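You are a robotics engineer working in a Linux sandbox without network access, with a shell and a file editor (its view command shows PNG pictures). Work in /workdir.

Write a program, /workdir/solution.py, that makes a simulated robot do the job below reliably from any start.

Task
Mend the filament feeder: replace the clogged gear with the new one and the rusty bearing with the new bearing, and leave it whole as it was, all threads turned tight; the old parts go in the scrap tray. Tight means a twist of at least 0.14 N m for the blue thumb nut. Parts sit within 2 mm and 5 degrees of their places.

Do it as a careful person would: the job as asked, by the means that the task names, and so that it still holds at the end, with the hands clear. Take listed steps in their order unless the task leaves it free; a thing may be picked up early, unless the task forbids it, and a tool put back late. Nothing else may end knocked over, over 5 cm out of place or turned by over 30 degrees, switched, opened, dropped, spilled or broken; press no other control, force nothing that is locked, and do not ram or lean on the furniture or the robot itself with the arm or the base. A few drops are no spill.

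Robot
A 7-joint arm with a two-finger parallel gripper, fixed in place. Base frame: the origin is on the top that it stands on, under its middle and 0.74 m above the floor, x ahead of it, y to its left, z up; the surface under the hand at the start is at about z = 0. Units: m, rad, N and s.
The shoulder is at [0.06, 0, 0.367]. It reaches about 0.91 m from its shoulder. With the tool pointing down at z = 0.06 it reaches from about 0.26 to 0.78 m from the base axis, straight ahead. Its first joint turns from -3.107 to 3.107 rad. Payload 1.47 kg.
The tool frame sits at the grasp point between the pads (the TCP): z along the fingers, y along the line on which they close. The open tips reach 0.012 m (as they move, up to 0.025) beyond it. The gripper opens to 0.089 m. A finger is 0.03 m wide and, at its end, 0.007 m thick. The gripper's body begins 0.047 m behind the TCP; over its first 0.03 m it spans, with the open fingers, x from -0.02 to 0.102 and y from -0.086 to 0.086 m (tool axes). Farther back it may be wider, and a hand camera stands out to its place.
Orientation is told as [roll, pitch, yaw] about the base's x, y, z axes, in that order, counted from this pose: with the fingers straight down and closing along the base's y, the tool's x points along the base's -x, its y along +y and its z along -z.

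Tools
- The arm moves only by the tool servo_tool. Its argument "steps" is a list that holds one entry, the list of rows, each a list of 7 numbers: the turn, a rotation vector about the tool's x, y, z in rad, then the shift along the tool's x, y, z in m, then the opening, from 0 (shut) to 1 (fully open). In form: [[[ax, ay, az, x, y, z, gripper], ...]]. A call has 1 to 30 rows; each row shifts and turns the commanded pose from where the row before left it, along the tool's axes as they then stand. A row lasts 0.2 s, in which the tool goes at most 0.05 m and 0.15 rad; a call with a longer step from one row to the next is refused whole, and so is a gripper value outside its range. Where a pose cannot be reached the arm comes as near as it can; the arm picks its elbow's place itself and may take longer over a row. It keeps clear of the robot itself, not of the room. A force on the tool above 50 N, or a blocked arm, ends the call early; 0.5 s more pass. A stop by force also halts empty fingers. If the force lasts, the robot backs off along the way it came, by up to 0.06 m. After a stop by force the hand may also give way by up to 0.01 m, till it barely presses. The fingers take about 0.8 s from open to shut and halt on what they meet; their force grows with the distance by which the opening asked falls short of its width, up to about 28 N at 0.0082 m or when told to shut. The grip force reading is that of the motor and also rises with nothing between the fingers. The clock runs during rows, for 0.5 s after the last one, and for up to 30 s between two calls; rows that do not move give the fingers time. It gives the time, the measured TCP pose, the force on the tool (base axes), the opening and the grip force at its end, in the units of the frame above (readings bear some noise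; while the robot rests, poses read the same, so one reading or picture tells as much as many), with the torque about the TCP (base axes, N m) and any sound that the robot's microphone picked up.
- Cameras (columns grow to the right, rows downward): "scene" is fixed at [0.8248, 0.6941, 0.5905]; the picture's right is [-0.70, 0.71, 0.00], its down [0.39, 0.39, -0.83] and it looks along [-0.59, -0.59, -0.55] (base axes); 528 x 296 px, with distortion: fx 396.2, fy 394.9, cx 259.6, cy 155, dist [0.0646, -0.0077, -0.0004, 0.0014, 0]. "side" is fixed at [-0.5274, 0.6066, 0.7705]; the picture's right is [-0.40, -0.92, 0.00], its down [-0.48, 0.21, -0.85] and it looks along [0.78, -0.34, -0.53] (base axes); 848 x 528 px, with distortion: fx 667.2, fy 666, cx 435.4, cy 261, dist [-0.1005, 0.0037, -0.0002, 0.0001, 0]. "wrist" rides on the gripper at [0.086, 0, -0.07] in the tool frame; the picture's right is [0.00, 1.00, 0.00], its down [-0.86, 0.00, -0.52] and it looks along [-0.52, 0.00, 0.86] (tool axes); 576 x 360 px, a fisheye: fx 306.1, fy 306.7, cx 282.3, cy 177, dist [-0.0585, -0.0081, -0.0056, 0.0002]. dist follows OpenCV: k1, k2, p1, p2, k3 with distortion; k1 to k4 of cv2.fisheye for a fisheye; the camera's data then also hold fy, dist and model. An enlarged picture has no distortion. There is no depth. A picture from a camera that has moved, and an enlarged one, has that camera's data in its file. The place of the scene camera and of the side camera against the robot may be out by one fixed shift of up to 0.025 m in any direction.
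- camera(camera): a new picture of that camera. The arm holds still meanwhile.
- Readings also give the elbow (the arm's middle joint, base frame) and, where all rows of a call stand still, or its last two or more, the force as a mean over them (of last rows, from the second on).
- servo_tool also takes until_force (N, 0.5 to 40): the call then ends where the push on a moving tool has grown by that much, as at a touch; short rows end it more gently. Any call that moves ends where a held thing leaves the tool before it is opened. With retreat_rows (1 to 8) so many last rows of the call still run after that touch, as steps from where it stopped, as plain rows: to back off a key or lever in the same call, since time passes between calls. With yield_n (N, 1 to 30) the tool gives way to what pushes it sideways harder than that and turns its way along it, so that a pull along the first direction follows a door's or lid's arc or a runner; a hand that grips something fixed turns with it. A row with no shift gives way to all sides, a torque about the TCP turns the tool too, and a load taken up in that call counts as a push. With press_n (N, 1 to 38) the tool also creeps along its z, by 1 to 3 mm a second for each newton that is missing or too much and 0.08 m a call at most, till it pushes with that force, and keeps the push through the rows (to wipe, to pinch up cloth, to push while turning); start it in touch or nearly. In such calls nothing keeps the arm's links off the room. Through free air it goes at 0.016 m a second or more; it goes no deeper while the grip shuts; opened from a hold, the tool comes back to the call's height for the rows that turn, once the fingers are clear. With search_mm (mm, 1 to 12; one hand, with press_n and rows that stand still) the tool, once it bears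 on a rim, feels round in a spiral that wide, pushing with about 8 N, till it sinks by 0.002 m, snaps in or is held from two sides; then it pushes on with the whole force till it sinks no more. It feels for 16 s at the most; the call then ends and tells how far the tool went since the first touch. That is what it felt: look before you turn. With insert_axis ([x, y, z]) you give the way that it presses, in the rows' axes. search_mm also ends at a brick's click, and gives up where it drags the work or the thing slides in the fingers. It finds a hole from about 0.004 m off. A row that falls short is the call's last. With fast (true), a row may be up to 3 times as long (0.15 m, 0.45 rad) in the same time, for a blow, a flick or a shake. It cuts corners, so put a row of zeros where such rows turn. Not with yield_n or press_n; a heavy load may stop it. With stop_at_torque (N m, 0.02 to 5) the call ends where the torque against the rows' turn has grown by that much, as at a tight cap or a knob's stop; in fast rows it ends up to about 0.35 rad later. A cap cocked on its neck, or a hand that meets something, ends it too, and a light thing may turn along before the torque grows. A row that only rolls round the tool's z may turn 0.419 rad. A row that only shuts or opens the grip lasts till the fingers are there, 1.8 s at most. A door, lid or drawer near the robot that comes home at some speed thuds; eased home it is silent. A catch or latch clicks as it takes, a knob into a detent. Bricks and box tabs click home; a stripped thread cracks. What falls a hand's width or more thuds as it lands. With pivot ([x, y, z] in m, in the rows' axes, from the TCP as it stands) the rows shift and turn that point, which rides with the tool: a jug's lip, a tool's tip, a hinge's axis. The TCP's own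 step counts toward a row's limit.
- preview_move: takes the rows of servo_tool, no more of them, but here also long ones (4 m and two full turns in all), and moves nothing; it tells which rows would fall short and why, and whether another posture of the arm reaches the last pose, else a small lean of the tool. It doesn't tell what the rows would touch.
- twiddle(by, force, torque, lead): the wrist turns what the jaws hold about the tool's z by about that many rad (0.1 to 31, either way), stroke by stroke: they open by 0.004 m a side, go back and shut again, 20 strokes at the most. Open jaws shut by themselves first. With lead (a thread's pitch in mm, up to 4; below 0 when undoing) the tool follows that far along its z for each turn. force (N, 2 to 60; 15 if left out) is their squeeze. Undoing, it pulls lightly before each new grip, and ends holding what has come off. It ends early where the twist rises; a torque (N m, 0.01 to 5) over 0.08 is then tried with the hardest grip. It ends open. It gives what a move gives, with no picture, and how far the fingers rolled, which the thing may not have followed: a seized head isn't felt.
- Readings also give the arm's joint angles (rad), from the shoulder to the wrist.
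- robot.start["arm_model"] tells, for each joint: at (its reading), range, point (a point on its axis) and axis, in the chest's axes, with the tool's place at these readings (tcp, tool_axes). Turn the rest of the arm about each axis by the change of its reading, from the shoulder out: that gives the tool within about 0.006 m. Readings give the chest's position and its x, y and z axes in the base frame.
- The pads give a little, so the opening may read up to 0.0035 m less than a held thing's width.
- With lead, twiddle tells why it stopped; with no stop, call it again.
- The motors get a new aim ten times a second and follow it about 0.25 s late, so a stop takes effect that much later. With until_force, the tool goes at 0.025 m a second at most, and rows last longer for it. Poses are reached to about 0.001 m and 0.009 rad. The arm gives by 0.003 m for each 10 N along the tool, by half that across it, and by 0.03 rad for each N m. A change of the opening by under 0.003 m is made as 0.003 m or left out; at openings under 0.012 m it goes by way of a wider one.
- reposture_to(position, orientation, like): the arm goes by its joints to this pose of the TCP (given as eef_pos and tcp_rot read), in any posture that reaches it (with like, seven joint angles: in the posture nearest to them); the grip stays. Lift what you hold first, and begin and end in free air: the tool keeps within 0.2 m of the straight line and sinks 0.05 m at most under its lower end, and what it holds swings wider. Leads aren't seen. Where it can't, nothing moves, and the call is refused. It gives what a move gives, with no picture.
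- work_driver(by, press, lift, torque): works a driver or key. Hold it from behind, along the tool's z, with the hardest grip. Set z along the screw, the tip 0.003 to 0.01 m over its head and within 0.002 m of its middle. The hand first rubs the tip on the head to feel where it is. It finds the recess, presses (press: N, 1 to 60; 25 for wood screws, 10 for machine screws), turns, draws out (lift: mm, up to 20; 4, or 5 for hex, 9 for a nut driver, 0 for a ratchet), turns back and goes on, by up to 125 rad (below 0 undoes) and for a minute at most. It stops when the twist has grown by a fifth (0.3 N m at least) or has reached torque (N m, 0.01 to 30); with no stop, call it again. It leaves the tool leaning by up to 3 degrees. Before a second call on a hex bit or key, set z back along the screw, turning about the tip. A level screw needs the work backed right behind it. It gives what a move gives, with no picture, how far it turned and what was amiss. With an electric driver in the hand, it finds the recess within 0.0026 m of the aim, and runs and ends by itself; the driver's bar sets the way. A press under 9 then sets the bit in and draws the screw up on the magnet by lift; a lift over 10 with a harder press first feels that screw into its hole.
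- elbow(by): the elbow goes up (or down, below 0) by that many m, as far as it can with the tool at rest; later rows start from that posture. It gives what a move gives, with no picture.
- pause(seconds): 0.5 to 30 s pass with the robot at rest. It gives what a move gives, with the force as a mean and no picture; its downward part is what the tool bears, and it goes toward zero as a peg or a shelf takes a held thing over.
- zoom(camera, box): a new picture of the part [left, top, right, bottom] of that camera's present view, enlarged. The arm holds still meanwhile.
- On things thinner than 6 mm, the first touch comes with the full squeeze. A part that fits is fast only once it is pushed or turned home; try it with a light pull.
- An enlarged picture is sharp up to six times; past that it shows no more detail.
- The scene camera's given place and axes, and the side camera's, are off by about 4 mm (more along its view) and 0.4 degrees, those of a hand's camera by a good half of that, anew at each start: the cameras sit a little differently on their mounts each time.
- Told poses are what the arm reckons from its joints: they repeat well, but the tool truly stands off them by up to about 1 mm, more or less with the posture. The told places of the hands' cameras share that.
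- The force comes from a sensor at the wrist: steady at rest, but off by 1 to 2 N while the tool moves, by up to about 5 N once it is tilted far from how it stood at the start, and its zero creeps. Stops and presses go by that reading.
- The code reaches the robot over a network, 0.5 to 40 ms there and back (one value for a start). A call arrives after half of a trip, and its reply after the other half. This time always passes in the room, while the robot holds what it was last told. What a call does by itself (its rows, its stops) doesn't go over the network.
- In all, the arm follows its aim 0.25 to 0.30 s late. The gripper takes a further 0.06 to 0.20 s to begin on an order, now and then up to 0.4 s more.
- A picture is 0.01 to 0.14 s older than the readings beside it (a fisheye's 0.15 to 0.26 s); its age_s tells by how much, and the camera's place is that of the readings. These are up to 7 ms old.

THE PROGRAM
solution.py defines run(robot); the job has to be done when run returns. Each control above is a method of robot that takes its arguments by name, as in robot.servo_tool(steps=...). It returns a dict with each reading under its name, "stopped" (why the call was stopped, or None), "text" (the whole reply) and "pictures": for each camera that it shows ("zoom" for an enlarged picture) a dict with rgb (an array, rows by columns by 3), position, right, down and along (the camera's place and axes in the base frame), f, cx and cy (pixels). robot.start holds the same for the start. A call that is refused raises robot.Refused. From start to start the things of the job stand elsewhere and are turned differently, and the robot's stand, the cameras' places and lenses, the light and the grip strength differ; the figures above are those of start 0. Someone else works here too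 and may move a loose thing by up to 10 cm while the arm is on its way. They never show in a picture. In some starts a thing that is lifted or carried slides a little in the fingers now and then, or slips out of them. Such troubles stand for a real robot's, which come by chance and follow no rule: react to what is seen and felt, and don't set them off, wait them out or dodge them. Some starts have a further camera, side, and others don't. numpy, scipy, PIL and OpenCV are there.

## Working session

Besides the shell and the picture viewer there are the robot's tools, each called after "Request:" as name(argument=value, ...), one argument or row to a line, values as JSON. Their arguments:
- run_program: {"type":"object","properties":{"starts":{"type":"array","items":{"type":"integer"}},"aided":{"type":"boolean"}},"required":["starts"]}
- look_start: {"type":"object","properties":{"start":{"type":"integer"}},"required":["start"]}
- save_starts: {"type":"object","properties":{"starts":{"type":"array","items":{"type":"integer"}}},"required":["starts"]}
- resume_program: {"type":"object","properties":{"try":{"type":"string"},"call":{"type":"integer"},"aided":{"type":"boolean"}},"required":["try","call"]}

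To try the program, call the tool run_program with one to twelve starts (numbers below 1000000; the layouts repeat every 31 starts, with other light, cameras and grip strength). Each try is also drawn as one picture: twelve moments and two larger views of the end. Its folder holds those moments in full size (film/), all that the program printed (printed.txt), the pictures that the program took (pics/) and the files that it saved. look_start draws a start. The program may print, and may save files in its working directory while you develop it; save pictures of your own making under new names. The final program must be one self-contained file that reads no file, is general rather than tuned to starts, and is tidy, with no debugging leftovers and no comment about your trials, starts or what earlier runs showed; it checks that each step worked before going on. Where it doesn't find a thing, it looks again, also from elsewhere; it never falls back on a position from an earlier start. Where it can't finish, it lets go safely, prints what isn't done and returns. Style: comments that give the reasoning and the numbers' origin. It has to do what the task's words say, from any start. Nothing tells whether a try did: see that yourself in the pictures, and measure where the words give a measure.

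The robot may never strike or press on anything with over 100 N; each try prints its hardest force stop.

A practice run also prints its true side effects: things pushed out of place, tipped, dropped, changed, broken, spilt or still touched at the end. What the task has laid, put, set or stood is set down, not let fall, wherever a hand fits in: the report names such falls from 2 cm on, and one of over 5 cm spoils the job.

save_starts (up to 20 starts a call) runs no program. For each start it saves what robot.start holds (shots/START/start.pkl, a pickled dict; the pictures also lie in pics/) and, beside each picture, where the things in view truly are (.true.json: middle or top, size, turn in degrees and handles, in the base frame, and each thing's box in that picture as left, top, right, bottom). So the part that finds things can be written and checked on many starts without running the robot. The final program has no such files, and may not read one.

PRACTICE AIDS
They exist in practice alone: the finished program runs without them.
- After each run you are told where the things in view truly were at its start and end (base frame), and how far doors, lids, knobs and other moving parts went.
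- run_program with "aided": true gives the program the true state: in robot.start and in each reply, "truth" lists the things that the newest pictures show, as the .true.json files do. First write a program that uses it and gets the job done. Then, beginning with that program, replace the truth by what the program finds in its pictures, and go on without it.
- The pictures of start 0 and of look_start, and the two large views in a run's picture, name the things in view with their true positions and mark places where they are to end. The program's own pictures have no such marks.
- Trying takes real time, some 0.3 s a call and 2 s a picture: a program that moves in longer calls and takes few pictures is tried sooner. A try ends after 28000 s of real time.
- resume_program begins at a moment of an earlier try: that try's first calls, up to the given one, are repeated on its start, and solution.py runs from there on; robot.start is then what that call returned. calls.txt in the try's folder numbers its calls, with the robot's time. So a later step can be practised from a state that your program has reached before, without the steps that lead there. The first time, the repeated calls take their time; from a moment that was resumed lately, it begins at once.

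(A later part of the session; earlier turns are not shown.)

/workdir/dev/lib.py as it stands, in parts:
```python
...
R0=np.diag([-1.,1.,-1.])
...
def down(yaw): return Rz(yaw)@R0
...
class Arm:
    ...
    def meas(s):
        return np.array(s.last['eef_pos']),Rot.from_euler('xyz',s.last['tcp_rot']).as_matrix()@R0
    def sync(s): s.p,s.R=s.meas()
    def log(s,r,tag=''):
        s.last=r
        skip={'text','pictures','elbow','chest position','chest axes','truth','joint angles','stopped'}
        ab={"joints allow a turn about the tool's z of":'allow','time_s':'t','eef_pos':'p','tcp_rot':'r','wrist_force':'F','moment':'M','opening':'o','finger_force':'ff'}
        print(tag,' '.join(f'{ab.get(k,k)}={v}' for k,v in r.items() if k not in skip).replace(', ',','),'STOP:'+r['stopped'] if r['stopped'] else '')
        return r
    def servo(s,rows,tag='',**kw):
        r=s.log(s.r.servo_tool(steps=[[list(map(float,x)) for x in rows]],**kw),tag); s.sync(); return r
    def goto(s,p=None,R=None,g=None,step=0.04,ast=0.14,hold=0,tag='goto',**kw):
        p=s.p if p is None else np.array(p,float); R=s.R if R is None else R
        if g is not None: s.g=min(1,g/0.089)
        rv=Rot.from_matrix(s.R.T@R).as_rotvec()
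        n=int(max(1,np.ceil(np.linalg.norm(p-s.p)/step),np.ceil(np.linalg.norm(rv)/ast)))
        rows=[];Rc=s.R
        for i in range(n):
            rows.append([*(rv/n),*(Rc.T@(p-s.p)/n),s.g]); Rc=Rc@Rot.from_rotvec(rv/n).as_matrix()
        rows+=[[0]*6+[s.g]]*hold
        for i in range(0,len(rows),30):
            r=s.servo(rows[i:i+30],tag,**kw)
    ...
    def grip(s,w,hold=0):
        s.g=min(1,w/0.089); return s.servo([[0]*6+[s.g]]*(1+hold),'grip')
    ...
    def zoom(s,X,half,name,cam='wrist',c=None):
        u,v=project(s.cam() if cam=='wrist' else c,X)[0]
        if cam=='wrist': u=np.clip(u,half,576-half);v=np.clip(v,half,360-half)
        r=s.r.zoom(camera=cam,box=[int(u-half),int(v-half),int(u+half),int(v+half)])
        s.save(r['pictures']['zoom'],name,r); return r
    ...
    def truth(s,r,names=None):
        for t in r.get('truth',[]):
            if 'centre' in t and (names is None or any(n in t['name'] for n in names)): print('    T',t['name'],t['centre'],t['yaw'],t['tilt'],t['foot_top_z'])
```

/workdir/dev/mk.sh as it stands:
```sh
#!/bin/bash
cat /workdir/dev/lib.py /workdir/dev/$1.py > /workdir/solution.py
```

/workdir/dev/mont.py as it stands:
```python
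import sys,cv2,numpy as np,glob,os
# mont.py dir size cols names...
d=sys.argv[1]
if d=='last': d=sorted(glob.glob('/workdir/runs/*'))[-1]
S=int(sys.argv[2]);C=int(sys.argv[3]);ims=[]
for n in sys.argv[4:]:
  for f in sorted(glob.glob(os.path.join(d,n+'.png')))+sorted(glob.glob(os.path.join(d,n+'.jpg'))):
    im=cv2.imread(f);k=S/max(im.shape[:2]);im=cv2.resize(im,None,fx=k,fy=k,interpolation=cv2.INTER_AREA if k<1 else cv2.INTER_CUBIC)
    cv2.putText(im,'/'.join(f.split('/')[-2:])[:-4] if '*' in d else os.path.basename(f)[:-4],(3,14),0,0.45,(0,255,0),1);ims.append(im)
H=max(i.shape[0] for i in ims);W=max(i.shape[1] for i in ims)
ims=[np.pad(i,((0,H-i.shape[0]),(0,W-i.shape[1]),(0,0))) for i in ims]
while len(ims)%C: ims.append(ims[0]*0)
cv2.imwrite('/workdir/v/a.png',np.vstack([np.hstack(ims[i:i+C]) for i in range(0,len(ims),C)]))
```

Request:
run_program(
  starts=[0],
  aided=true,
)

```text
start 0: the program ran to its end; ended at 52 s after 30 calls; force stops 0; side effects: feeder wheel is still touched; picture: runs/006_start0/film.png
truly, at the start (base frame, m): new gear middle [0.405, 0.263, 0.008], turned 177.0 degrees; new bearing middle [0.455, 0.369, 0.006], turned -163.0 degrees; feeder cover middle [0.38, 0.175, 0.072], turned 180.0 degrees; blue thumb nut middle [0.425, 0.175, 0.082], turned 180.0 degrees; blue thumb nut middle [0.335, 0.175, 0.082], turned 180.0 degrees; red hand knob middle [0.38, 0.175, 0.085], turned 180.0 degrees; feeder scrap top [0.265, 0.128, 0.004], turned -60.0 degrees; leaflet middle [0.393, -0.111, 0.133], turned -168.0 degrees; scrap tray middle [0.265, 0.128, 0.014], turned -60.0 degrees; spares block middle [0.58, 0.215, 0.006], turned 180.0 degrees
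truly, at the end (base frame, m): new gear middle [0.405, 0.263, 0.008], turned 177.0 degrees; new bearing middle [0.455, 0.369, 0.006], turned -163.0 degrees; feeder cover middle [0.38, 0.175, 0.072], turned 180.0 degrees; blue thumb nut middle [0.425, 0.175, 0.082], turned 180.0 degrees; blue thumb nut middle [0.335, 0.175, 0.082], turned 180.0 degrees; red hand knob middle [0.38, 0.175, 0.111], turned -179.0 degrees; feeder scrap top [0.265, 0.128, 0.004], turned -60.0 degrees; scrap tray middle [0.265, 0.128, 0.014], turned -60.0 degrees; spares block middle [0.58, 0.215, 0.006], turned 180.0 degrees; leaflet middle [0.393, -0.111, 0.133], turned -168.0 degrees
5002,0.0998,0.0242] r=[0.005,0.005,0.0] F=[0.0,-0.2,0.4] M=[-0.02,0.0,0.0] o=0.0 ff=22.7 allow=[6.283,-0.873] stopped in row 10=the force on the tool changed by as much as was asked; the commanded pose now lies on the row's line,as far along as the tool got STOP:stopped in row 10: the force on the tool changed by as much as was asked; the commanded pose now lies on the row's line, as far along as the tool got
goto t=39.2 p=[0.4985,0.1002,0.1502] r=[0.002,-0.005,0.002] F=[0.1,0.3,0.0] M=[-0.04,0.01,0.01] o=0.0445 ff=0.0 allow=[6.283,-0.873] 
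goto t=40.8 p=[0.3805,0.1749,0.1496] r=[-0.006,0.0,0.0] F=[0.2,-0.1,-0.1] M=[0.02,0.02,0.0] o=0.0445 ff=0.2 allow=[5.585,-0.349] 
goto t=41.8 p=[0.3798,0.1759,0.1039] r=[0.0,0.005,0.0] F=[-0.1,-0.2,-0.1] M=[0.03,-0.02,0.01] o=0.0445 ff=0.0 allow=[6.283,-1.222] 
grip t=43.3 p=[0.3794,0.1748,0.1034] r=[0.005,0.0,0.0] F=[1.3,-2.1,0.0] mean force=[0.87,-1.22,-0.01] M=[-0.07,-0.01,0.02] o=0.0281 ff=28.0 allow=[6.283,-1.222] 
goto t=44.3 p=[0.3794,0.1749,0.1034] r=[0.002,-0.002,-0.002] F=[0.4,-2.3,-4.9] M=[0.15,0.01,-0.05] o=0.0281 ff=28.0 allow=[6.283,-1.222] 
goto t=45.5 p=[0.38,0.1755,0.1104] r=[-0.007,0.009,0.0] F=[-5.7,-2.0,-2.1] M=[-0.05,0.09,0.01] o=0.0281 ff=27.9 allow=[6.283,-1.222] heard=pop 
goto t=46.3 p=[0.3798,0.1752,0.1106] r=[0.004,0.0,0.002] F=[-6.3,-2.5,-0.4] M=[-0.08,0.14,-0.01] o=0.0281 ff=28.0 allow=[6.283,-1.222] 
goto t=48.1 p=[0.3799,0.1745,0.1123] r=[-0.002,-0.007,-0.004] F=[-0.1,0.1,-0.2] M=[-0.01,-0.03,0.01] o=0.0281 ff=27.8 allow=[6.283,-0.524] 
goto t=49.9 p=[0.3813,0.1756,0.1164] r=[0.005,-0.002,-0.003] F=[-0.1,0.0,-0.2] M=[0.01,-0.02,0.0] o=0.0281 ff=27.7 allow=[5.76,-0.524] 
goto t=50.9 p=[0.3806,0.1747,0.1206] r=[-0.002,0.006,0.005] F=[-0.2,0.0,-0.3] M=[0.01,-0.02,0.01] o=0.0281 ff=27.9 allow=[5.76,-0.524] 
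goto t=52.4 p=[0.3799,0.1753,0.1296] r=[-0.002,-0.007,-0.003] F=[-0.3,0.0,-0.4] M=[0.01,-0.05,0.01] o=0.0281 ff=27.8 allow=[5.585,-0.524] 
    T new gear [0.405, 0.263, 0.008] 177.0 0 [0.0, 0.015]
    T new bearing [0.455, 0.369, 0.006] -163.0 0 [0.0, 0.011]
    T feeder cover [0.38, 0.175, 0.072] 180.0 0 [0.067, 0.076]
    T blue thumb nut [0.425, 0.175, 0.082] 180.0 0 [0.076, 0.089]
    T blue thumb nut [0.335, 0.175, 0.082] 180.0 0 [0.076, 0.089]
    T red hand knob [0.38, 0.175, 0.111] -179.0 0 [0.104, 0.118]
    T scrap tray [0.265, 0.128, 0.014] -60.0 0 [0.0, 0.028]
    T spares block [0.58, 0.215, 0.006] 180.0 0 [0.0, 0.012]
    T leaflet [0.393, -0.111, 0.133] -168.0 0 [0.0, 0.265]
```

```bash
cd /workdir; grep touch runs/006_start0/printed.txt | cut -c1-125; python3 - <<'E'
s=open('dev/lib.py').read()
s=s.replace("if k not in skip).replace(', ',','),'STOP:'+r['stopped'] if","if k not in skip and not k.startswith('stopped')).replace(', ',','),'STOP:'+r['stopped'][:75] if")
open('dev/lib.py','w').write(s)
E
python3 dev/mont.py last 500 2 'k*'
```

```text
touch t=8.9 p=[0.4997,0.0993,0.0121] r=[0.001,0.0,0.0] F=[0.1,0.0,0.3] M=[-0.02,0.01,0.01] o=0.0889 ff=0.0 allow=[6.283,-0.87
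touch t=13.7 p=[0.5002,0.1007,0.0209] r=[0.001,0.0,0.0] F=[0.3,0.0,0.5] M=[-0.03,0.02,0.02] o=0.0601 ff=0.1 allow=[6.283,-0.8
touch t=17.9 p=[0.5003,0.0993,0.0235] r=[-0.001,0.0,0.0] F=[0.0,0.2,0.6] M=[-0.03,0.02,0.01] o=0.0449 ff=0.1 allow=[6.283,-0.
touch t=22.0 p=[0.4998,0.1003,0.0244] r=[-0.001,0.0,0.0] F=[0.1,0.0,0.3] M=[0.0,0.02,0.0] o=0.0359 ff=0.0 allow=[6.283,-0.873
touch t=25.9 p=[0.4997,0.1004,0.0248] r=[-0.001,0.0,0.0] F=[0.3,0.1,0.7] M=[0.01,0.01,0.02] o=0.0281 ff=0.0 allow=[6.283,-0.8
touch t=29.9 p=[0.5001,0.0995,0.0251] r=[-0.001,0.0,0.0] F=[-0.1,-0.1,0.3] M=[0.0,0.02,-0.01] o=0.0218 ff=0.1 allow=[6.283,-0
touch t=33.8 p=[0.4999,0.1001,0.025] r=[-0.001,0.0,0.0] F=[0.3,0.1,0.3] M=[0.0,0.0,0.0] o=0.014 ff=0.1 allow=[6.283,-0.873] s
touch t=37.9 p=[0.5002,0.0998,0.0242] r=[0.005,0.005,0.0] F=[0.0,-0.2,0.4] M=[-0.02,0.0,0.0] o=0.0 ff=22.7 allow=[6.283,-0.87
```

View /workdir/v/a.png

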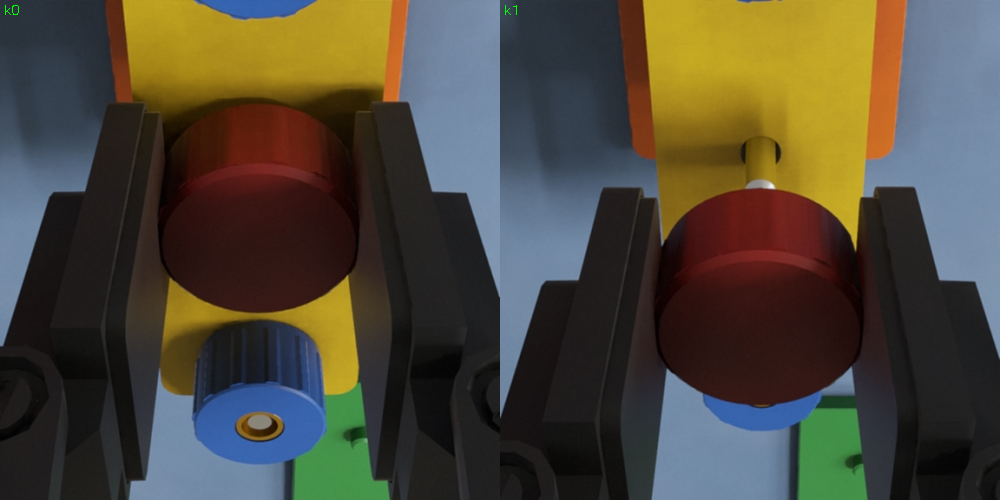

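```bash
cd /workdir; cat > dev/e3.py <<'E'
def run(robot):
    a=Arm(robot)
    Y=down(0)
    a.goto([0.45,0.15,0.2],Y,g=0.03)
    c=np.array([0.45,0.15,0.2])
    def mv(rows,tag,**kw):
        nonlocal c
        r=robot.servo_tool(steps=[[[0,0,0,*(R0@np.array(d)/1000),a.g] for d in rows]],**kw)
        c=c+np.sum(rows,0)/1000
        print(tag,r['time_s'],((np.array(r['eef_pos'])-c)*1000).round(1),(np.array(r['tcp_rot'])*1000).round())
    for i in range(4): mv([[0,0,0]],'zero')
    for i in range(3): mv([[0,0,0]]*4,'zero4')
    for i in range(5): mv([[0.2,0,0]],'x.2')
    for i in range(4): mv([[0,0,-1]],'z1')
    for i in range(4): mv([[0,0,-5]],'z5')
    for i in range(4): mv([[0,0,20*(-1)**i]],'z20')
    for i in range(4): mv([[0,0,20*(-1)**i]]+[[0,0,0]]*3,'z20+hold')
    for i in range(4): mv([[0,0,1*(-1)**i]]*20,'z1x20')
    for i in range(4): mv([[0,0,1*(-1)**i]]*10,'z1x10uf',until_force=5)
    for i in range(2):
        r=robot.pause(seconds=1);print('pause',((np.array(r['eef_pos'])-c)*1000).round(1),(np.array(r['tcp_rot'])*1000).round())
E
dev/mk.sh e3
```

```text
(no output)
```

Request:
run_program(
  starts=[0],
  aided=true,
)

```text
start 0: the program ran to its end; ended at 59 s after 39 calls; force stops 0; side effects: none; picture: runs/007_start0/film.png
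truly, at the start (base frame, m): new gear middle [0.405, 0.263, 0.008], turned 177.0 degrees; new bearing middle [0.455, 0.369, 0.006], turned -163.0 degrees; feeder cover middle [0.38, 0.175, 0.072], turned 180.0 degrees; blue thumb nut middle [0.425, 0.175, 0.082], turned 180.0 degrees; blue thumb nut middle [0.335, 0.175, 0.082], turned 180.0 degrees; red hand knob middle [0.38, 0.175, 0.085], turned 180.0 degrees; feeder scrap top [0.265, 0.128, 0.004], turned -60.0 degrees; leaflet middle [0.393, -0.111, 0.133], turned -168.0 degrees; scrap tray middle [0.265, 0.128, 0.014], turned -60.0 degrees; spares block middle [0.58, 0.215, 0.006], turned 180.0 degrees
truly, at the end (base frame, m): new gear middle [0.405, 0.263, 0.008], turned 177.0 degrees; new bearing middle [0.455, 0.369, 0.006], turned -163.0 degrees; feeder cover middle [0.38, 0.175, 0.072], turned 180.0 degrees; blue thumb nut middle [0.425, 0.175, 0.082], turned 180.0 degrees; blue thumb nut middle [0.335, 0.175, 0.082], turned 180.0 degrees; red hand knob middle [0.38, 0.175, 0.085], turned 180.0 degrees; feeder scrap top [0.265, 0.128, 0.004], turned -60.0 degrees; spares block middle [0.58, 0.215, 0.006], turned 180.0 degrees; scrap tray middle [0.265, 0.128, 0.014], turned -60.0 degrees; leaflet middle [0.393, -0.111, 0.133], turned -168.0 degrees
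goto t=1.6 p=[0.4503,0.15,0.2006] r=[-0.003,0.002,0.0] F=[0.1,0.0,0.1] M=[0.01,0.01,0.0] o=0.0296 ff=0.0 allow=[6.283,-0.175] 
zero 2.4 [0.2 0.3 0.2] [-2.  0.  2.]
zero 3.1 [0.3 0.3 0.3] [-2.  0.  2.]
zero 3.9 [0.3 0.3 0.3] [-2.  0.  2.]
zero 4.7 [0.3 0.3 0.3] [-2.  0.  2.]
zero4 6.1 [0.3 0.3 0.3] [-2.  0.  2.]
zero4 7.5 [0.3 0.3 0.3] [-2.  0.  2.]
zero4 8.8 [0.3 0.3 0.3] [-2.  0.  2.]
x.2 9.6 [0.1 0.3 0.3] [-2.  0.  2.]
x.2 10.4 [-0.1  0.3  0.3] [-2.  0.  2.]
x.2 11.2 [-0.3  0.3  0.3] [-2.  0.  2.]
x.2 11.9 [-0.5  0.3  0.3] [-2.  0.  2.]
x.2 12.7 [ 0.1 -0.5  0.3] [-2.  0.  0.]
z1 13.5 [ 0.1 -0.3  0. ] [-2.  0.  0.]
z1 14.3 [ 0.  -0.5  0. ] [-2.  0.  0.]
z1 15.0 [ 0.9  0.1 -0.1] [-2.  0.  2.]
z1 15.8 [ 0.2 -0.7 -0.3] [-2.  0.  2.]
z5 16.6 [-0.1 -0.2  0.1] [0. 0. 0.]
z5 17.4 [-0.1 -0.7 -0.3] [-1.  0.  0.]
z5 18.1 [ 0.1 -0.2  0.2] [-1.  0.  2.]
z5 18.9 [ 0.2 -0.3 -0.1] [-1.  0.  0.]
z20 19.7 [0.  0.1 0.5] [ 0. -2.  0.]
z20 20.5 [0.4 0.5 0.2] [-1.  0.  2.]
z20 21.2 [ 0.  -0.5 -0.6] [0. 0. 2.]
z20 22.0 [0.3 0.3 0.6] [-1.  0.  2.]
z20+hold 23.4 [-0.1  0.3  0.4] [-1.  0.  2.]
z20+hold 24.8 [0.3 0.4 0.2] [-1.  0.  2.]
z20+hold 26.1 [0.  0.1 0. ] [-1.  0.  0.]
z20+hold 27.5 [-0.4  0.1  0.2] [-1.  0.  0.]
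z1x20 32.1 [0.1 0.2 0.3] [-1.  0.  2.]
z1x20 36.7 [0.2 0.2 0.2] [-1.  0.  2.]
z1x20 41.3 [-0.3  0.3  0. ] [0. 0. 0.]
z1x20 45.8 [0.2 0.  0.3] [-1.  0.  0.]
z1x10uf 48.4 [ 0.1 -0.2  0.2] [0. 0. 2.]
z1x10uf 51.0 [ 0.5 -0.4  0.4] [-1.  0.  0.]
z1x10uf 53.6 [ 0.  -0.3 -0.1] [0. 0. 0.]
z1x10uf 56.1 [-0.4  0.4  0. ] [-1.  0.  0.]
pause [-0.3  0.4  0.1] [-1.  0.  2.]
pause [-0.3  0.4  0.1] [-1.  0.  2.]
```

```bash
cd /workdir; python3 - <<'E'
s=open('dev/lib.py').read()
s=s.replace("""**kw),tag); s.sync(); return r""","""**kw),tag)
        p0=s.p.copy()
        for x in rows:
            s.p=s.p+s.R@np.array(x[3:6]); s.R=s.R@Rot.from_rotvec(x[:3]).as_matrix()
        m=s.meas()[0]
        if 'press_n' in kw or 'yield_n' in kw or 'stop_at_torque' in kw: s.sync()
        elif r['stopped']:
            d=s.p-p0; d/=np.linalg.norm(d)+1e-12; s.p=p0+d*(d@(m-p0))
        return r
    def tw(s,**kw):
        r=s.log(s.r.twiddle(**kw),'tw'+str(list(kw.values()))); s.p[2]=r['eef_pos'][2]; s.R=down(r['tcp_rot'][2]); s.g=0 if r['finger_force']>3 else r['opening']/0.089; return r""")
s=s.replace("        print(tag,","        if tag not in('goto',) or r['stopped'] or 'heard' in r: print(tag,")
open('dev/lib.py','w').write(s)
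E
cat > dev/e4.py <<'E'
def run(robot):
    a=Arm(robot)
    Y=down(0)
    a.goto([0.38,0.175,0.15],Y,g=0.045)
    a.goto([0.38,0.175,0.104],Y)
    a.grip(0,2)
    a.goto([0.38,0.175,0.12],Y,step=0.002)
    a.goto([0.38,0.175,0.15],Y)
    a.goto([0.50,0.10,0.15],Y)
    a.goto([0.50,0.10,0.032],Y)
    a.goto([0.50,0.10,0.02],Y,step=0.001,until_force=2)
    a.grip(0.045)
    a.goto([0.50,0.10,0.15],Y)
    a.goto([0.425,0.175,0.15],Y,g=0.035)
    a.goto([0.425,0.175,0.103],Y)
    a.truth(a.zoom([0.425,0.175,0.085],48,'n0'),['nut'])
    for i in range(8):
        r=a.tw(by=-12.566,lead=-1.0,torque=0.5)
        a.truth(a.zoom([0.425,0.175,0.085],48,f'n{i+1}'),['nut'])
        if r['finger_force']>3: break
    print(r['text'])
E
dev/mk.sh e4
```

```text
(no output)
```

Request:
run_program(
  starts=[0],
  aided=true,
)

```text
start 0: the program ran to its end; ended at 211 s after 21 calls; force stops 0; side effects: feeder nut is still touched; picture: runs/008_start0/film.png
truly, at the start (base frame, m): new gear middle [0.405, 0.263, 0.008], turned 177.0 degrees; new bearing middle [0.455, 0.369, 0.006], turned -163.0 degrees; feeder cover middle [0.38, 0.175, 0.072], turned 180.0 degrees; blue thumb nut middle [0.425, 0.175, 0.082], turned 180.0 degrees; blue thumb nut middle [0.335, 0.175, 0.082], turned 180.0 degrees; red hand knob middle [0.38, 0.175, 0.085], turned 180.0 degrees; feeder scrap top [0.265, 0.128, 0.004], turned -60.0 degrees; leaflet middle [0.393, -0.111, 0.133], turned -168.0 degrees; scrap tray middle [0.265, 0.128, 0.014], turned -60.0 degrees; spares block middle [0.58, 0.215, 0.006], turned 180.0 degrees
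truly, at the end (base frame, m): new gear middle [0.405, 0.263, 0.008], turned 177.0 degrees; new bearing middle [0.455, 0.369, 0.006], turned -163.0 degrees; feeder cover middle [0.38, 0.175, 0.072], turned 180.0 degrees; blue thumb nut middle [0.425, 0.175, 0.094], turned 49.0 degrees; blue thumb nut middle [0.335, 0.175, 0.082], turned 180.0 degrees; red hand knob middle [0.5, 0.1, 0.007], turned -172.0 degrees; feeder scrap top [0.265, 0.128, 0.004], turned -60.0 degrees; spares block middle [0.58, 0.215, 0.006], turned 180.0 degrees; scrap tray middle [0.265, 0.128, 0.014], turned -60.0 degrees; leaflet middle [0.393, -0.111, 0.133], turned -168.0 degrees
n force=[-0.13,1.01,0.28] M=[-0.01,-0.01,0.0] o=0.0281 ff=28.3 allow=[6.283,-0.175] 
goto t=6.7 p=[0.3805,0.1742,0.1198] r=[0.004,0.0,0.0] F=[-0.2,0.0,-0.2] M=[0.0,-0.03,0.0] o=0.0281 ff=28.3 allow=[6.283,-0.175] heard=pop 
goto t=12.6 p=[0.4998,0.1004,0.0249] r=[0.0,-0.003,0.0] F=[0.1,0.2,0.4] M=[0.02,0.0,0.01] o=0.0277 ff=28.0 allow=[6.283,-0.873] STOP:stopped in row 10: the force on the tool changed by as much as was asked; t
grip t=13.8 p=[0.5006,0.0996,0.0249] r=[0.0,-0.003,0.0] F=[0.0,0.1,0.1] mean force=[0.03,0.12,0.23] M=[0.0,0.0,0.01] o=0.0449 ff=0.1 allow=[6.283,-0.873] 
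    T blue thumb nut [0.425, 0.175, 0.082] 180.0 0 [0.076, 0.089]
    T blue thumb nut [0.335, 0.175, 0.082] 180.0 0 [0.076, 0.089]
tw[-12.566, -1.0, 0.5] t=76.0 p=[0.425,0.1754,0.1054] r=[-0.01,-0.007,-0.002] F=[0.0,0.4,-0.2] mean force=[-0.06,0.41,-0.26] M=[-0.04,0.0,0.01] o=0.0328 ff=0.0 fingers rolled=-12.566 strokes=5 
    T blue thumb nut [0.425, 0.175, 0.084] 180.0 0 [0.078, 0.091]
    T blue thumb nut [0.335, 0.175, 0.082] 180.0 0 [0.076, 0.089]
tw[-12.566, -1.0, 0.5] t=134.3 p=[0.4246,0.175,0.1084] r=[0.002,-0.021,0.002] F=[0.0,0.1,-0.4] mean force=[-0.01,0.05,-0.42] M=[0.01,0.0,0.02] o=0.0328 ff=0.2 fingers rolled=-12.566 strokes=5 
    T blue thumb nut [0.425, 0.175, 0.086] 180.0 0 [0.08, 0.093]
    T blue thumb nut [0.335, 0.175, 0.082] 180.0 0 [0.076, 0.089]
tw[-12.566, -1.0, 0.5] t=194.1 p=[0.4241,0.1746,0.11] r=[0.012,-0.022,0.0] F=[0.1,-0.2,-0.4] mean force=[0.07,-0.23,-0.4] M=[0.05,0.0,0.02] o=0.0328 ff=0.0 fingers rolled=-12.566 strokes=5 
    T blue thumb nut [0.425, 0.175, 0.088] 179.0 0 [0.082, 0.095]
    T blue thumb nut [0.335, 0.175, 0.082] 180.0 0 [0.076, 0.089]
tw[-12.566, -1.0, 0.5] t=211.4 p=[0.4243,0.175,0.1158] r=[-0.009,-0.025,0.874] F=[0.1,-0.2,-0.7] M=[0.05,0.02,0.01] o=0.0218 ff=28.0 fingers rolled=-4.014 strokes=2 STOP:it has come off its thread and is still held
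    T blue thumb nut [0.425, 0.175, 0.094] 49.0 3 [0.087, 0.102]
    T blue thumb nut [0.335, 0.175, 0.082] 180.0 0 [0.076, 0.089]
time_s: 211.4
eef_pos: [0.4243, 0.175, 0.1158]
tcp_rot: [-0.009, -0.025, 0.874]
wrist_force: [0.1, -0.2, -0.7]
moment: [0.05, 0.02, 0.01]
opening: 0.0218
finger_force: 28.0
joint angles: [-0.585, 0.398, 0.953, 2.473, -0.691, 0.508, -3.068]
elbow: [0.2018, -0.042, 0.6248]
chest position: [-0.0, 0.0002, 0.367]
chest axes: [[1.0, 0.0, 0.0], [0.0, 1.0, 0.0], [0.0, 0.0, 1.0]]
fingers rolled: -4.014
strokes: 2
stopped: it has come off its thread and is still held
```

```bash
cd /workdir; cat >> dev/lib.py <<'E'
    def put(s,xy,z,Y,w,zs=0.15):
        s.goto([*s.p[:2],zs]); s.goto([*xy,zs],Y); s.goto([*xy,z+0.005],Y)
        s.goto([*xy,z-0.005],Y,step=0.0008,until_force=2,tag='put'); s.grip(w); s.goto([*xy,zs],Y)
    def take(s,xy,z,Y,w,zs=0.15):
        s.goto([*xy,zs],Y,g=w); s.goto([*xy,z],Y); s.grip(0,2)
E
cat > dev/e5.py <<'E'
def run(robot):
    a=Arm(robot)
    Y=down(0)
    a.goto([*a.p[:2],0.13]);a.goto([0.425,0.175,0.135],Y)
    a.truth(a.zoom([0.425,0.175,0.10],70,'a0'),['nut'])
    a.put([0.5,0.15],0.028,Y,0.035)
    a.goto([0.335,0.175,0.15],Y,g=0.035)
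    a.goto([0.335,0.175,0.103],Y)
    for i in range(3):
        r=a.tw(by=-31,lead=-1.0,torque=0.5)
        if r['finger_force']>3: break
    a.truth(a.zoom([0.335,0.175,0.095],70,'a1'),['nut'])
    a.put([0.5,0.2],0.028,Y,0.035)
    a.take([0.38,0.175],0.089,Y,0.052)
    for z in [0.094,0.1,0.106,0.112,0.118]: a.goto([0.38,0.175,z],Y,step=0.002,tag='lift')
    a.goto([0.38,0.175,0.13],Y)
    a.truth(a.zoom([0.375,0.175,0.10],170,'a2'),['nut','cover'])
    a.put([0.40,0.09],0.022,Y,0.052)
    a.goto([0.38,0.175,0.14],Y,g=0.089,hold=3)
    a.truth(a.zoom([0.37,0.175,0.07],110,'a3'))
    a.goto([0.38,0.175,0.14],down(-np.pi/2))
    a.zoom([0.38,0.175,0.07],110,'a4')
    a.zoom([0.37,0.175,0.07],48,'a5')
    a.goto([0.425,0.175,0.125],down(-np.pi/2))
    a.zoom([0.425,0.175,0.08],48,'a6')
    a.goto([0.38,0.175,0.14],Y)
E
dev/mk.sh e5
```

```text
(no output)
```

Request:
resume_program(
  try="008_start0",
  call=20,
  aided=true,
)

```text
start 0: the program ran to its end; ended at 435 s after 46 calls; force stops 0; side effects: none; picture: runs/009_start0/film.png
truly, at the start (base frame, m): new gear middle [0.405, 0.263, 0.008], turned 177.0 degrees; new bearing middle [0.455, 0.369, 0.006], turned -163.0 degrees; feeder cover middle [0.38, 0.175, 0.072], turned 180.0 degrees; blue thumb nut middle [0.425, 0.175, 0.082], turned 180.0 degrees; blue thumb nut middle [0.335, 0.175, 0.082], turned 180.0 degrees; red hand knob middle [0.38, 0.175, 0.085], turned 180.0 degrees; feeder scrap top [0.265, 0.128, 0.004], turned -60.0 degrees; leaflet middle [0.393, -0.111, 0.133], turned -168.0 degrees; scrap tray middle [0.265, 0.128, 0.014], turned -60.0 degrees; spares block middle [0.58, 0.215, 0.006], turned 180.0 degrees
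truly, at the end (base frame, m): new gear middle [0.405, 0.263, 0.008], turned 177.0 degrees; new bearing middle [0.455, 0.369, 0.006], turned -163.0 degrees; feeder cover middle [0.4, 0.089, 0.005], turned -180.0 degrees; blue thumb nut middle [0.499, 0.15, 0.007], turned -2.0 degrees; blue thumb nut middle [0.499, 0.2, 0.007], turned 176.0 degrees; red hand knob middle [0.5, 0.1, 0.007], turned -172.0 degrees; clogged gear middle [0.38, 0.175, 0.057], turned 180.0 degrees; rusty bearing middle [0.36, 0.175, 0.057], turned 180.0 degrees; feeder scrap top [0.265, 0.128, 0.004], turned -60.0 degrees; scrap tray middle [0.265, 0.128, 0.014], turned -60.0 degrees; spares block middle [0.58, 0.215, 0.006], turned 180.0 degrees; leaflet middle [0.393, -0.111, 0.133], turned -168.0 degrees
, 0.101]
put t=404.3 p=[0.4995,0.2004,0.0253] r=[-0.007,0.005,0.002] F=[-0.5,-0.8,-0.1] M=[0.11,-0.04,0.02] o=0.0218 ff=28.1 allow=[6.283,-1.047] STOP:stopped in row 11: the force on the tool changed by as much as was asked; t
grip t=405.2 p=[0.4995,0.2004,0.0252] r=[-0.007,0.005,0.002] F=[-0.3,-0.7,-1.1] mean force=[-0.33,-0.72,-0.82] M=[0.11,-0.04,0.02] o=0.0347 ff=0.2 allow=[6.283,-1.047] 
grip t=410.6 p=[0.3791,0.1748,0.0892] r=[-0.009,0.005,0.002] F=[-0.2,-0.4,-1.0] mean force=[-0.44,-0.56,-0.89] M=[0.06,-0.04,0.02] o=0.0359 ff=28.2 allow=[6.283,-1.222] 
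lift t=411.7 p=[0.379,0.1749,0.0942] r=[-0.009,0.005,0.002] F=[-0.4,-0.7,-1.3] M=[0.1,-0.05,0.01] o=0.0359 ff=27.7 allow=[6.283,-1.222] 
lift t=413.1 p=[0.3793,0.1751,0.1008] r=[-0.009,0.005,0.002] F=[-0.5,-0.6,-1.6] M=[0.08,-0.08,0.01] o=0.0359 ff=27.6 allow=[5.76,-1.222] 
lift t=414.5 p=[0.3793,0.175,0.1068] r=[-0.009,0.005,0.0] F=[-0.3,-0.7,-1.1] M=[0.1,-0.04,0.01] o=0.0359 ff=27.3 allow=[5.76,-1.222] 
lift t=415.9 p=[0.3797,0.1754,0.1124] r=[-0.009,0.005,0.002] F=[-0.4,-0.5,-1.4] M=[0.07,-0.06,0.01] o=0.0359 ff=27.2 allow=[5.585,-1.222] 
lift t=417.2 p=[0.3798,0.1747,0.1189] r=[-0.009,0.005,0.002] F=[-0.4,-0.4,-1.4] M=[0.07,-0.06,0.02] o=0.0359 ff=28.3 allow=[5.585,-1.222] 
    T feeder cover [0.381, 0.174, 0.113] 180.0 1 [0.108, 0.117]
    T blue thumb nut [0.499, 0.15, 0.007] -2.0 0 [0.0, 0.013]
    T blue thumb nut [0.499, 0.2, 0.007] 176.0 0 [0.0, 0.013]
put t=423.2 p=[0.3992,0.0895,0.0246] r=[-0.009,0.005,0.002] F=[-0.7,-0.6,-0.6] M=[0.06,-0.08,0.02] o=0.0359 ff=28.1 allow=[6.283,-1.047] STOP:stopped in row 7: the force on the tool changed by as much as was asked; th
grip t=424.4 p=[0.3992,0.0895,0.0246] r=[-0.009,0.005,0.002] F=[-0.3,-0.4,-0.8] mean force=[-0.43,-0.48,-0.87] M=[0.05,-0.05,0.02] o=0.0523 ff=0.1 allow=[6.283,-1.047] 
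    T new gear [0.405, 0.263, 0.008] 177.0 0 [0.0, 0.015]
    T new bearing [0.455, 0.369, 0.006] -163.0 0 [0.0, 0.011]
    T feeder cover [0.4, 0.089, 0.005] -180.0 0 [0.0, 0.009]
    T blue thumb nut [0.499, 0.15, 0.007] -2.0 0 [0.0, 0.013]
    T blue thumb nut [0.499, 0.2, 0.007] 176.0 0 [0.0, 0.013]
    T red hand knob [0.5, 0.1, 0.007] -172.0 0 [0.0, 0.014]
    T clogged gear [0.38, 0.175, 0.057] 180.0 0 [0.049, 0.064]
    T rusty bearing [0.36, 0.175, 0.057] 180.0 0 [0.051, 0.062]
    T scrap tray [0.265, 0.128, 0.014] -60.0 0 [0.0, 0.028]
    T spares block [0.58, 0.215, 0.006] 180.0 0 [0.0, 0.012]
    T leaflet [0.393, -0.111, 0.133] -168.0 0 [0.0, 0.265]
```

```bash
cd /workdir; head -12 $(ls -d runs/* | tail -1)/printed.txt; python3 dev/mont.py last 480 3 'a[02-6]'
```

```text
    T blue thumb nut [0.425, 0.175, 0.113] -1.0 1 [0.106, 0.12]
    T blue thumb nut [0.335, 0.175, 0.082] 180.0 0 [0.076, 0.089]
put t=219.3 p=[0.4992,0.1504,0.0282] r=[0.002,0.0,0.005] F=[0.0,-0.3,-0.1] M=[0.04,-0.01,0.02] o=0.0218 ff=27.7 allow=[6.283,-1.047] STOP:stopped in row 9: the force on the tool changed by as much as was asked; th
grip t=220.5 p=[0.4992,0.1504,0.0281] r=[0.002,0.0,0.005] F=[0.0,-0.3,-0.4] mean force=[0.02,-0.29,-0.34] M=[0.05,-0.02,0.02] o=0.0347 ff=0.1 allow=[6.283,-1.047] 
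tw[-31, -1.0, 0.5] t=295.7 p=[0.3345,0.1749,0.1049] r=[-0.009,0.009,0.89] F=[-0.1,-0.4,-0.8] mean force=[-0.21,-0.37,-0.82] M=[0.06,-0.03,0.02] o=0.0328 ff=0.0 fingers rolled=-16.581 strokes=6 
tw[-31, -1.0, 0.5] t=367.4 p=[0.3345,0.1749,0.1068] r=[-0.007,0.007,0.904] F=[-0.4,-0.6,-0.7] mean force=[-0.38,-0.64,-0.67] M=[0.1,-0.07,0.02] o=0.0328 ff=0.1 fingers rolled=-15.708 strokes=6 
tw[-31, -1.0, 0.5] t=397.6 p=[0.3344,0.1749,0.1132] r=[-0.002,0.007,0.909] F=[-0.3,-0.8,-1.2] M=[0.13,-0.05,0.02] o=0.0218 ff=27.3 fingers rolled=-6.283 strokes=3 STOP:it has come off its thread and is still held
    T blue thumb nut [0.499, 0.15, 0.007] -2.0 0 [0.0, 0.013]
    T blue thumb nut [0.334, 0.175, 0.095] -132.0 1 [0.088, 0.101]
put t=404.3 p=[0.4995,0.2004,0.0253] r=[-0.007,0.005,0.002] F=[-0.5,-0.8,-0.1] M=[0.11,-0.04,0.02] o=0.0218 ff=28.1 allow=[6.283,-1.047] STOP:stopped in row 11: the force on the tool changed by as much as was asked; t
grip t=405.2 p=[0.4995,0.2004,0.0252] r=[-0.007,0.005,0.002] F=[-0.3,-0.7,-1.1] mean force=[-0.33,-0.72,-0.82] M=[0.11,-0.04,0.02] o=0.0347 ff=0.2 allow=[6.283,-1.047] 
grip t=410.6 p=[0.3791,0.1748,0.0892] r=[-0.009,0.005,0.002] F=[-0.2,-0.4,-1.0] mean force=[-0.44,-0.56,-0.89] M=[0.06,-0.04,0.02] o=0.0359 ff=28.2 allow=[6.283,-1.222] 
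```

View /workdir/v/a.png

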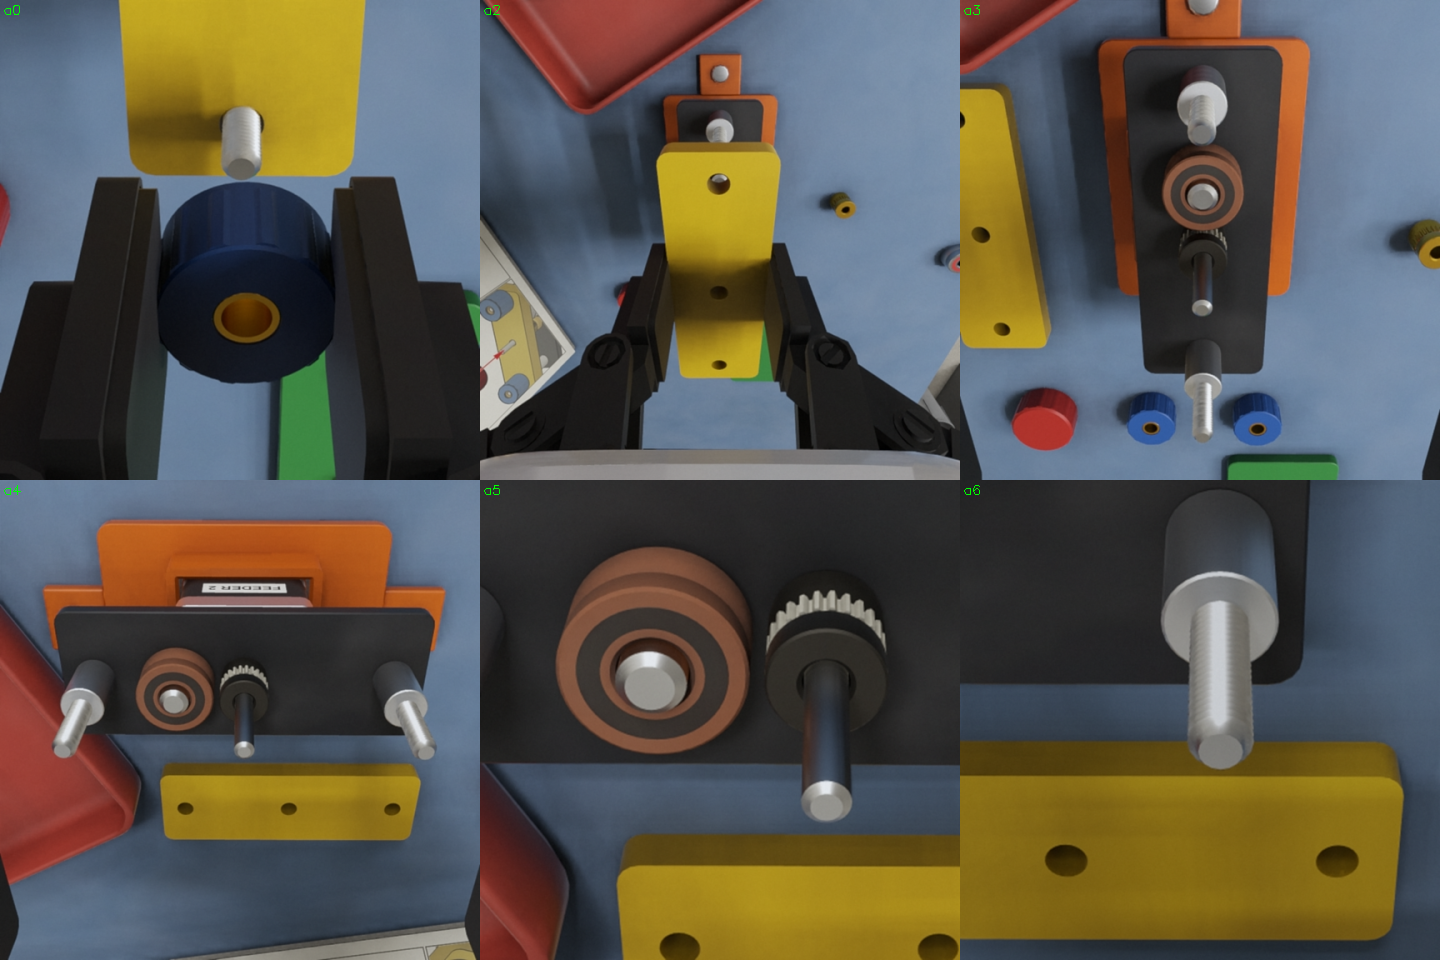

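```bash
cd /workdir; python3 - <<'E'
s=open('dev/lib.py').read()
s=s.replace("""'joint angles','stopped'}""","""'joint angles','stopped',"joints allow a turn about the tool's z of",'finger_force'}""").replace("[:75]","[:60]")
s+='''    def rep(s,p,yaw,like=None):
        kw={} if like is None else dict(like=like)
        r=s.log(s.r.reposture_to(position=list(map(float,p)),orientation=[0,0,float(yaw)],**kw),'rep'); s.p=np.array(p,float); s.R=down(yaw); print('   q',r['joint angles']); return r
'''
open('dev/lib.py','w').write(s)
E
cat > dev/e6.py <<'E'
def run(robot):
    a=Arm(robot)
    Y=down(0)
    a.rep([0.36,0.175,0.15],0,[0.53,0,0,2.5,0,0.5,-2.6])
    a.rep([0.36,0.175,0.15],0,a.last['joint angles'])
    a.take([0.36,0.175],0.077,Y,0.036)
    a.zoom([0.36,0.175,0.06],48,'b0')
    a.goto([0.36,0.175,0.095],Y,step=0.003,tag='lift')
    a.put([0.28,0.12],0.028,Y,0.032)
    a.take([0.38,0.175],0.077,Y,0.03)
    a.zoom([0.38,0.175,0.06],48,'b1')
    a.goto([0.38,0.175,0.125],Y,step=0.004,tag='lift')
    a.put([0.26,0.145],0.031,Y,0.024)
    a.take([0.405,0.263],0.0265,Y,0.03)
    a.goto([0.405,0.263,0.13]);a.goto([0.38,0.175,0.13])
    a.truth(a.zoom([0.38,0.175,0.103],60,'b2'),['new g'])
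    for dx in [0.003,0.002,0.0015,0.001,-0.002,-0.0015,-0.001,0]:
        a.goto([0.38+dx,0.175,0.119],Y,step=0.005)
        a.goto([0.38+dx,0.175,0.105],Y,step=0.001,until_force=5,tag=f'g{dx}')
        a.goto([0.38+dx,0.175,0.119],Y,step=0.005)
    a.goto([0.38,0.175,0.07],Y,step=0.002,until_force=4,tag='seat')
    a.grip(0.03);a.goto([0.38,0.175,0.15],Y)
    a.take([0.455,0.369],0.0265,Y,0.04)
    a.goto([0.455,0.369,0.13]);a.goto([0.36,0.175,0.13]);a.goto([0.36,0.175,0.11])
    a.truth(a.zoom([0.36,0.175,0.082],60,'b3'),['new'])
    for dx in [0.003,0.002,0.0015,0.001,-0.002,-0.0015,-0.001,0]:
        a.goto([0.36+dx,0.175,0.096],Y,step=0.005)
        a.goto([0.36+dx,0.175,0.085],Y,step=0.001,until_force=5,tag=f'b{dx}')
        a.goto([0.36+dx,0.175,0.096],Y,step=0.005)
    a.goto([0.36,0.175,0.07],Y,step=0.001,until_force=4,tag='seat')
    a.grip(0.036);a.goto([0.36,0.175,0.15],Y)
    a.truth(a.zoom([0.37,0.175,0.07],60,'b4'),['gear','bear'])
    a.take([0.40,0.0895],0.026,Y,0.052)
    a.goto([0.40,0.0895,0.13]);a.goto([0.38,0.175,0.13])
    a.truth(a.zoom([0.375,0.175,0.10],170,'b5'),['cover'])
    for dx in [0.002,0.0015,0.001,-0.002,-0.0015,-0.001,0]:
        a.goto([0.38,0.175+dx,0.119],Y,step=0.005)
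        a.goto([0.38,0.175+dx,0.105],Y,step=0.001,until_force=5,tag=f'c{dx}')
        a.goto([0.38,0.175+dx,0.119],Y,step=0.005)
    a.goto([0.38,0.175,0.085],Y,step=0.001,until_force=5,tag='seat')
    a.grip(0.052);a.goto([0.38,0.175,0.15],Y)
    a.take([0.4992,0.1502],0.027,Y,0.04)
    a.goto([0.4992,0.1502,0.13]);a.goto([0.425,0.175,0.13])
    a.truth(a.zoom([0.425,0.175,0.103],60,'b6'),['cover','nut'])
E
dev/mk.sh e6
```

```text
(no output)
```

Request:
resume_program(
  try="009_start0",
  call=46,
  aided=true,
)

```text
start 0: the program ran to its end; ended at 587 s after 129 calls; force stops 0; side effects: feeder nut is still touched; picture: runs/010_start0/film.png
truly, at the start (base frame, m): new gear middle [0.405, 0.263, 0.008], turned 177.0 degrees; new bearing middle [0.455, 0.369, 0.006], turned -163.0 degrees; feeder cover middle [0.38, 0.175, 0.072], turned 180.0 degrees; blue thumb nut middle [0.425, 0.175, 0.082], turned 180.0 degrees; blue thumb nut middle [0.335, 0.175, 0.082], turned 180.0 degrees; red hand knob middle [0.38, 0.175, 0.085], turned 180.0 degrees; feeder scrap top [0.265, 0.128, 0.004], turned -60.0 degrees; leaflet middle [0.393, -0.111, 0.133], turned -168.0 degrees; scrap tray middle [0.265, 0.128, 0.014], turned -60.0 degrees; spares block middle [0.58, 0.215, 0.006], turned 180.0 degrees
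truly, at the end (base frame, m): new gear middle [0.38, 0.175, 0.057], turned 166.0 degrees; new bearing middle [0.36, 0.175, 0.068], turned -162.0 degrees; feeder cover middle [0.368, 0.237, 0.005], turned 179.0 degrees; blue thumb nut middle [0.425, 0.175, 0.109], turned -2.0 degrees; blue thumb nut middle [0.499, 0.2, 0.007], turned 173.0 degrees; red hand knob middle [0.5, 0.1, 0.007], turned -172.0 degrees; clogged gear middle [0.26, 0.146, 0.012], turned 180.0 degrees; rusty bearing middle [0.282, 0.118, 0.01], turned -177.0 degrees; feeder scrap top [0.265, 0.128, 0.004], turned -60.0 degrees; spares block middle [0.58, 0.215, 0.006], turned 180.0 degrees; scrap tray middle [0.265, 0.128, 0.014], turned -60.0 degrees; leaflet middle [0.393, -0.111, 0.133], turned -168.0 degrees
8 STOP:stopped in row 9: the force on the tool changed by as much a
seat t=536.3 p=[0.3601,0.175,0.0891] r=[0.0,0.0,0.0] F=[-0.2,-0.7,-0.9] M=[0.09,-0.07,0.02] o=0.0218 STOP:stopped in row 9: the force on the tool changed by as much a
grip t=537.5 p=[0.3601,0.175,0.089] r=[0.0,0.0,0.0] F=[-0.4,-0.5,-1.2] mean force=[-0.31,-0.58,-1.12] M=[0.09,-0.05,0.01] o=0.0355 
    T new gear [0.38, 0.175, 0.057] 166.0 0 [0.049, 0.064]
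    T new bearing [0.36, 0.175, 0.068] -162.0 2 [0.062, 0.074]
grip t=542.9 p=[0.4005,0.0897,0.0255] r=[0.0,0.0,0.002] F=[-0.3,-0.5,-1.2] mean force=[-0.34,-0.59,-1.27] M=[0.09,-0.05,0.01] o=0.0 
    T feeder cover [0.368, 0.237, 0.005] 179.0 0 [0.0, 0.009]
c0.002 t=548.9 p=[0.38,0.1779,0.1124] r=[0.002,0.0,0.002] F=[-0.4,-0.6,-1.0] M=[0.11,-0.08,0.03] o=0.0 STOP:stopped in row 9: the force on the tool changed by as much a
c0.0015 t=553.0 p=[0.3797,0.1773,0.1123] r=[0.0,0.0,0.002] F=[-0.7,-0.6,-0.7] M=[0.12,-0.07,0.02] o=0.0 STOP:stopped in row 9: the force on the tool changed by as much a
c0.001 t=557.2 p=[0.38,0.1767,0.1122] r=[0.002,0.0,0.002] F=[-0.5,-0.5,-0.8] M=[0.1,-0.09,0.01] o=0.0 STOP:stopped in row 10: the force on the tool changed by as much 
c-0.002 t=561.2 p=[0.3803,0.174,0.1123] r=[0.002,0.002,0.002] F=[-0.5,-0.6,-1.2] M=[0.08,-0.06,0.03] o=0.0 STOP:stopped in row 9: the force on the tool changed by as much a
c-0.0015 t=565.2 p=[0.3802,0.1738,0.1122] r=[0.002,0.0,0.002] F=[-0.3,-0.6,-1.3] M=[0.09,-0.03,0.02] o=0.0 STOP:stopped in row 9: the force on the tool changed by as much a
c-0.001 t=569.4 p=[0.3802,0.1745,0.1122] r=[0.002,0.0,0.002] F=[-0.3,-0.5,-0.9] M=[0.08,-0.05,0.02] o=0.0 STOP:stopped in row 9: the force on the tool changed by as much a
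c0 t=573.5 p=[0.3801,0.1757,0.1121] r=[0.0,0.0,0.002] F=[-0.1,-0.6,-1.3] M=[0.11,0.0,0.02] o=0.0 STOP:stopped in row 10: the force on the tool changed by as much 
seat t=576.8 p=[0.3804,0.1754,0.1122] r=[0.0,0.0,0.002] F=[-0.1,-0.6,-1.3] M=[0.09,-0.01,0.02] o=0.0 STOP:stopped in row 9: the force on the tool changed by as much a
grip t=578.2 p=[0.3797,0.175,0.1125] r=[0.002,0.0,0.002] F=[-0.2,-0.5,-1.5] mean force=[-0.25,-0.43,-1.34] M=[0.09,-0.03,0.02] o=0.0519 
grip t=585.1 p=[0.499,0.1502,0.0272] r=[0.0,0.0,0.002] F=[-0.4,-0.8,-1.4] mean force=[-0.34,-0.66,-1.39] M=[0.11,-0.04,0.03] o=0.0218 
    T feeder cover [0.368, 0.237, 0.005] 179.0 0 [0.0, 0.009]
    T blue thumb nut [0.425, 0.175, 0.109] -2.0 0 [0.102, 0.115]
    T blue thumb nut [0.499, 0.2, 0.007] 173.0 0 [0.0, 0.013]
```

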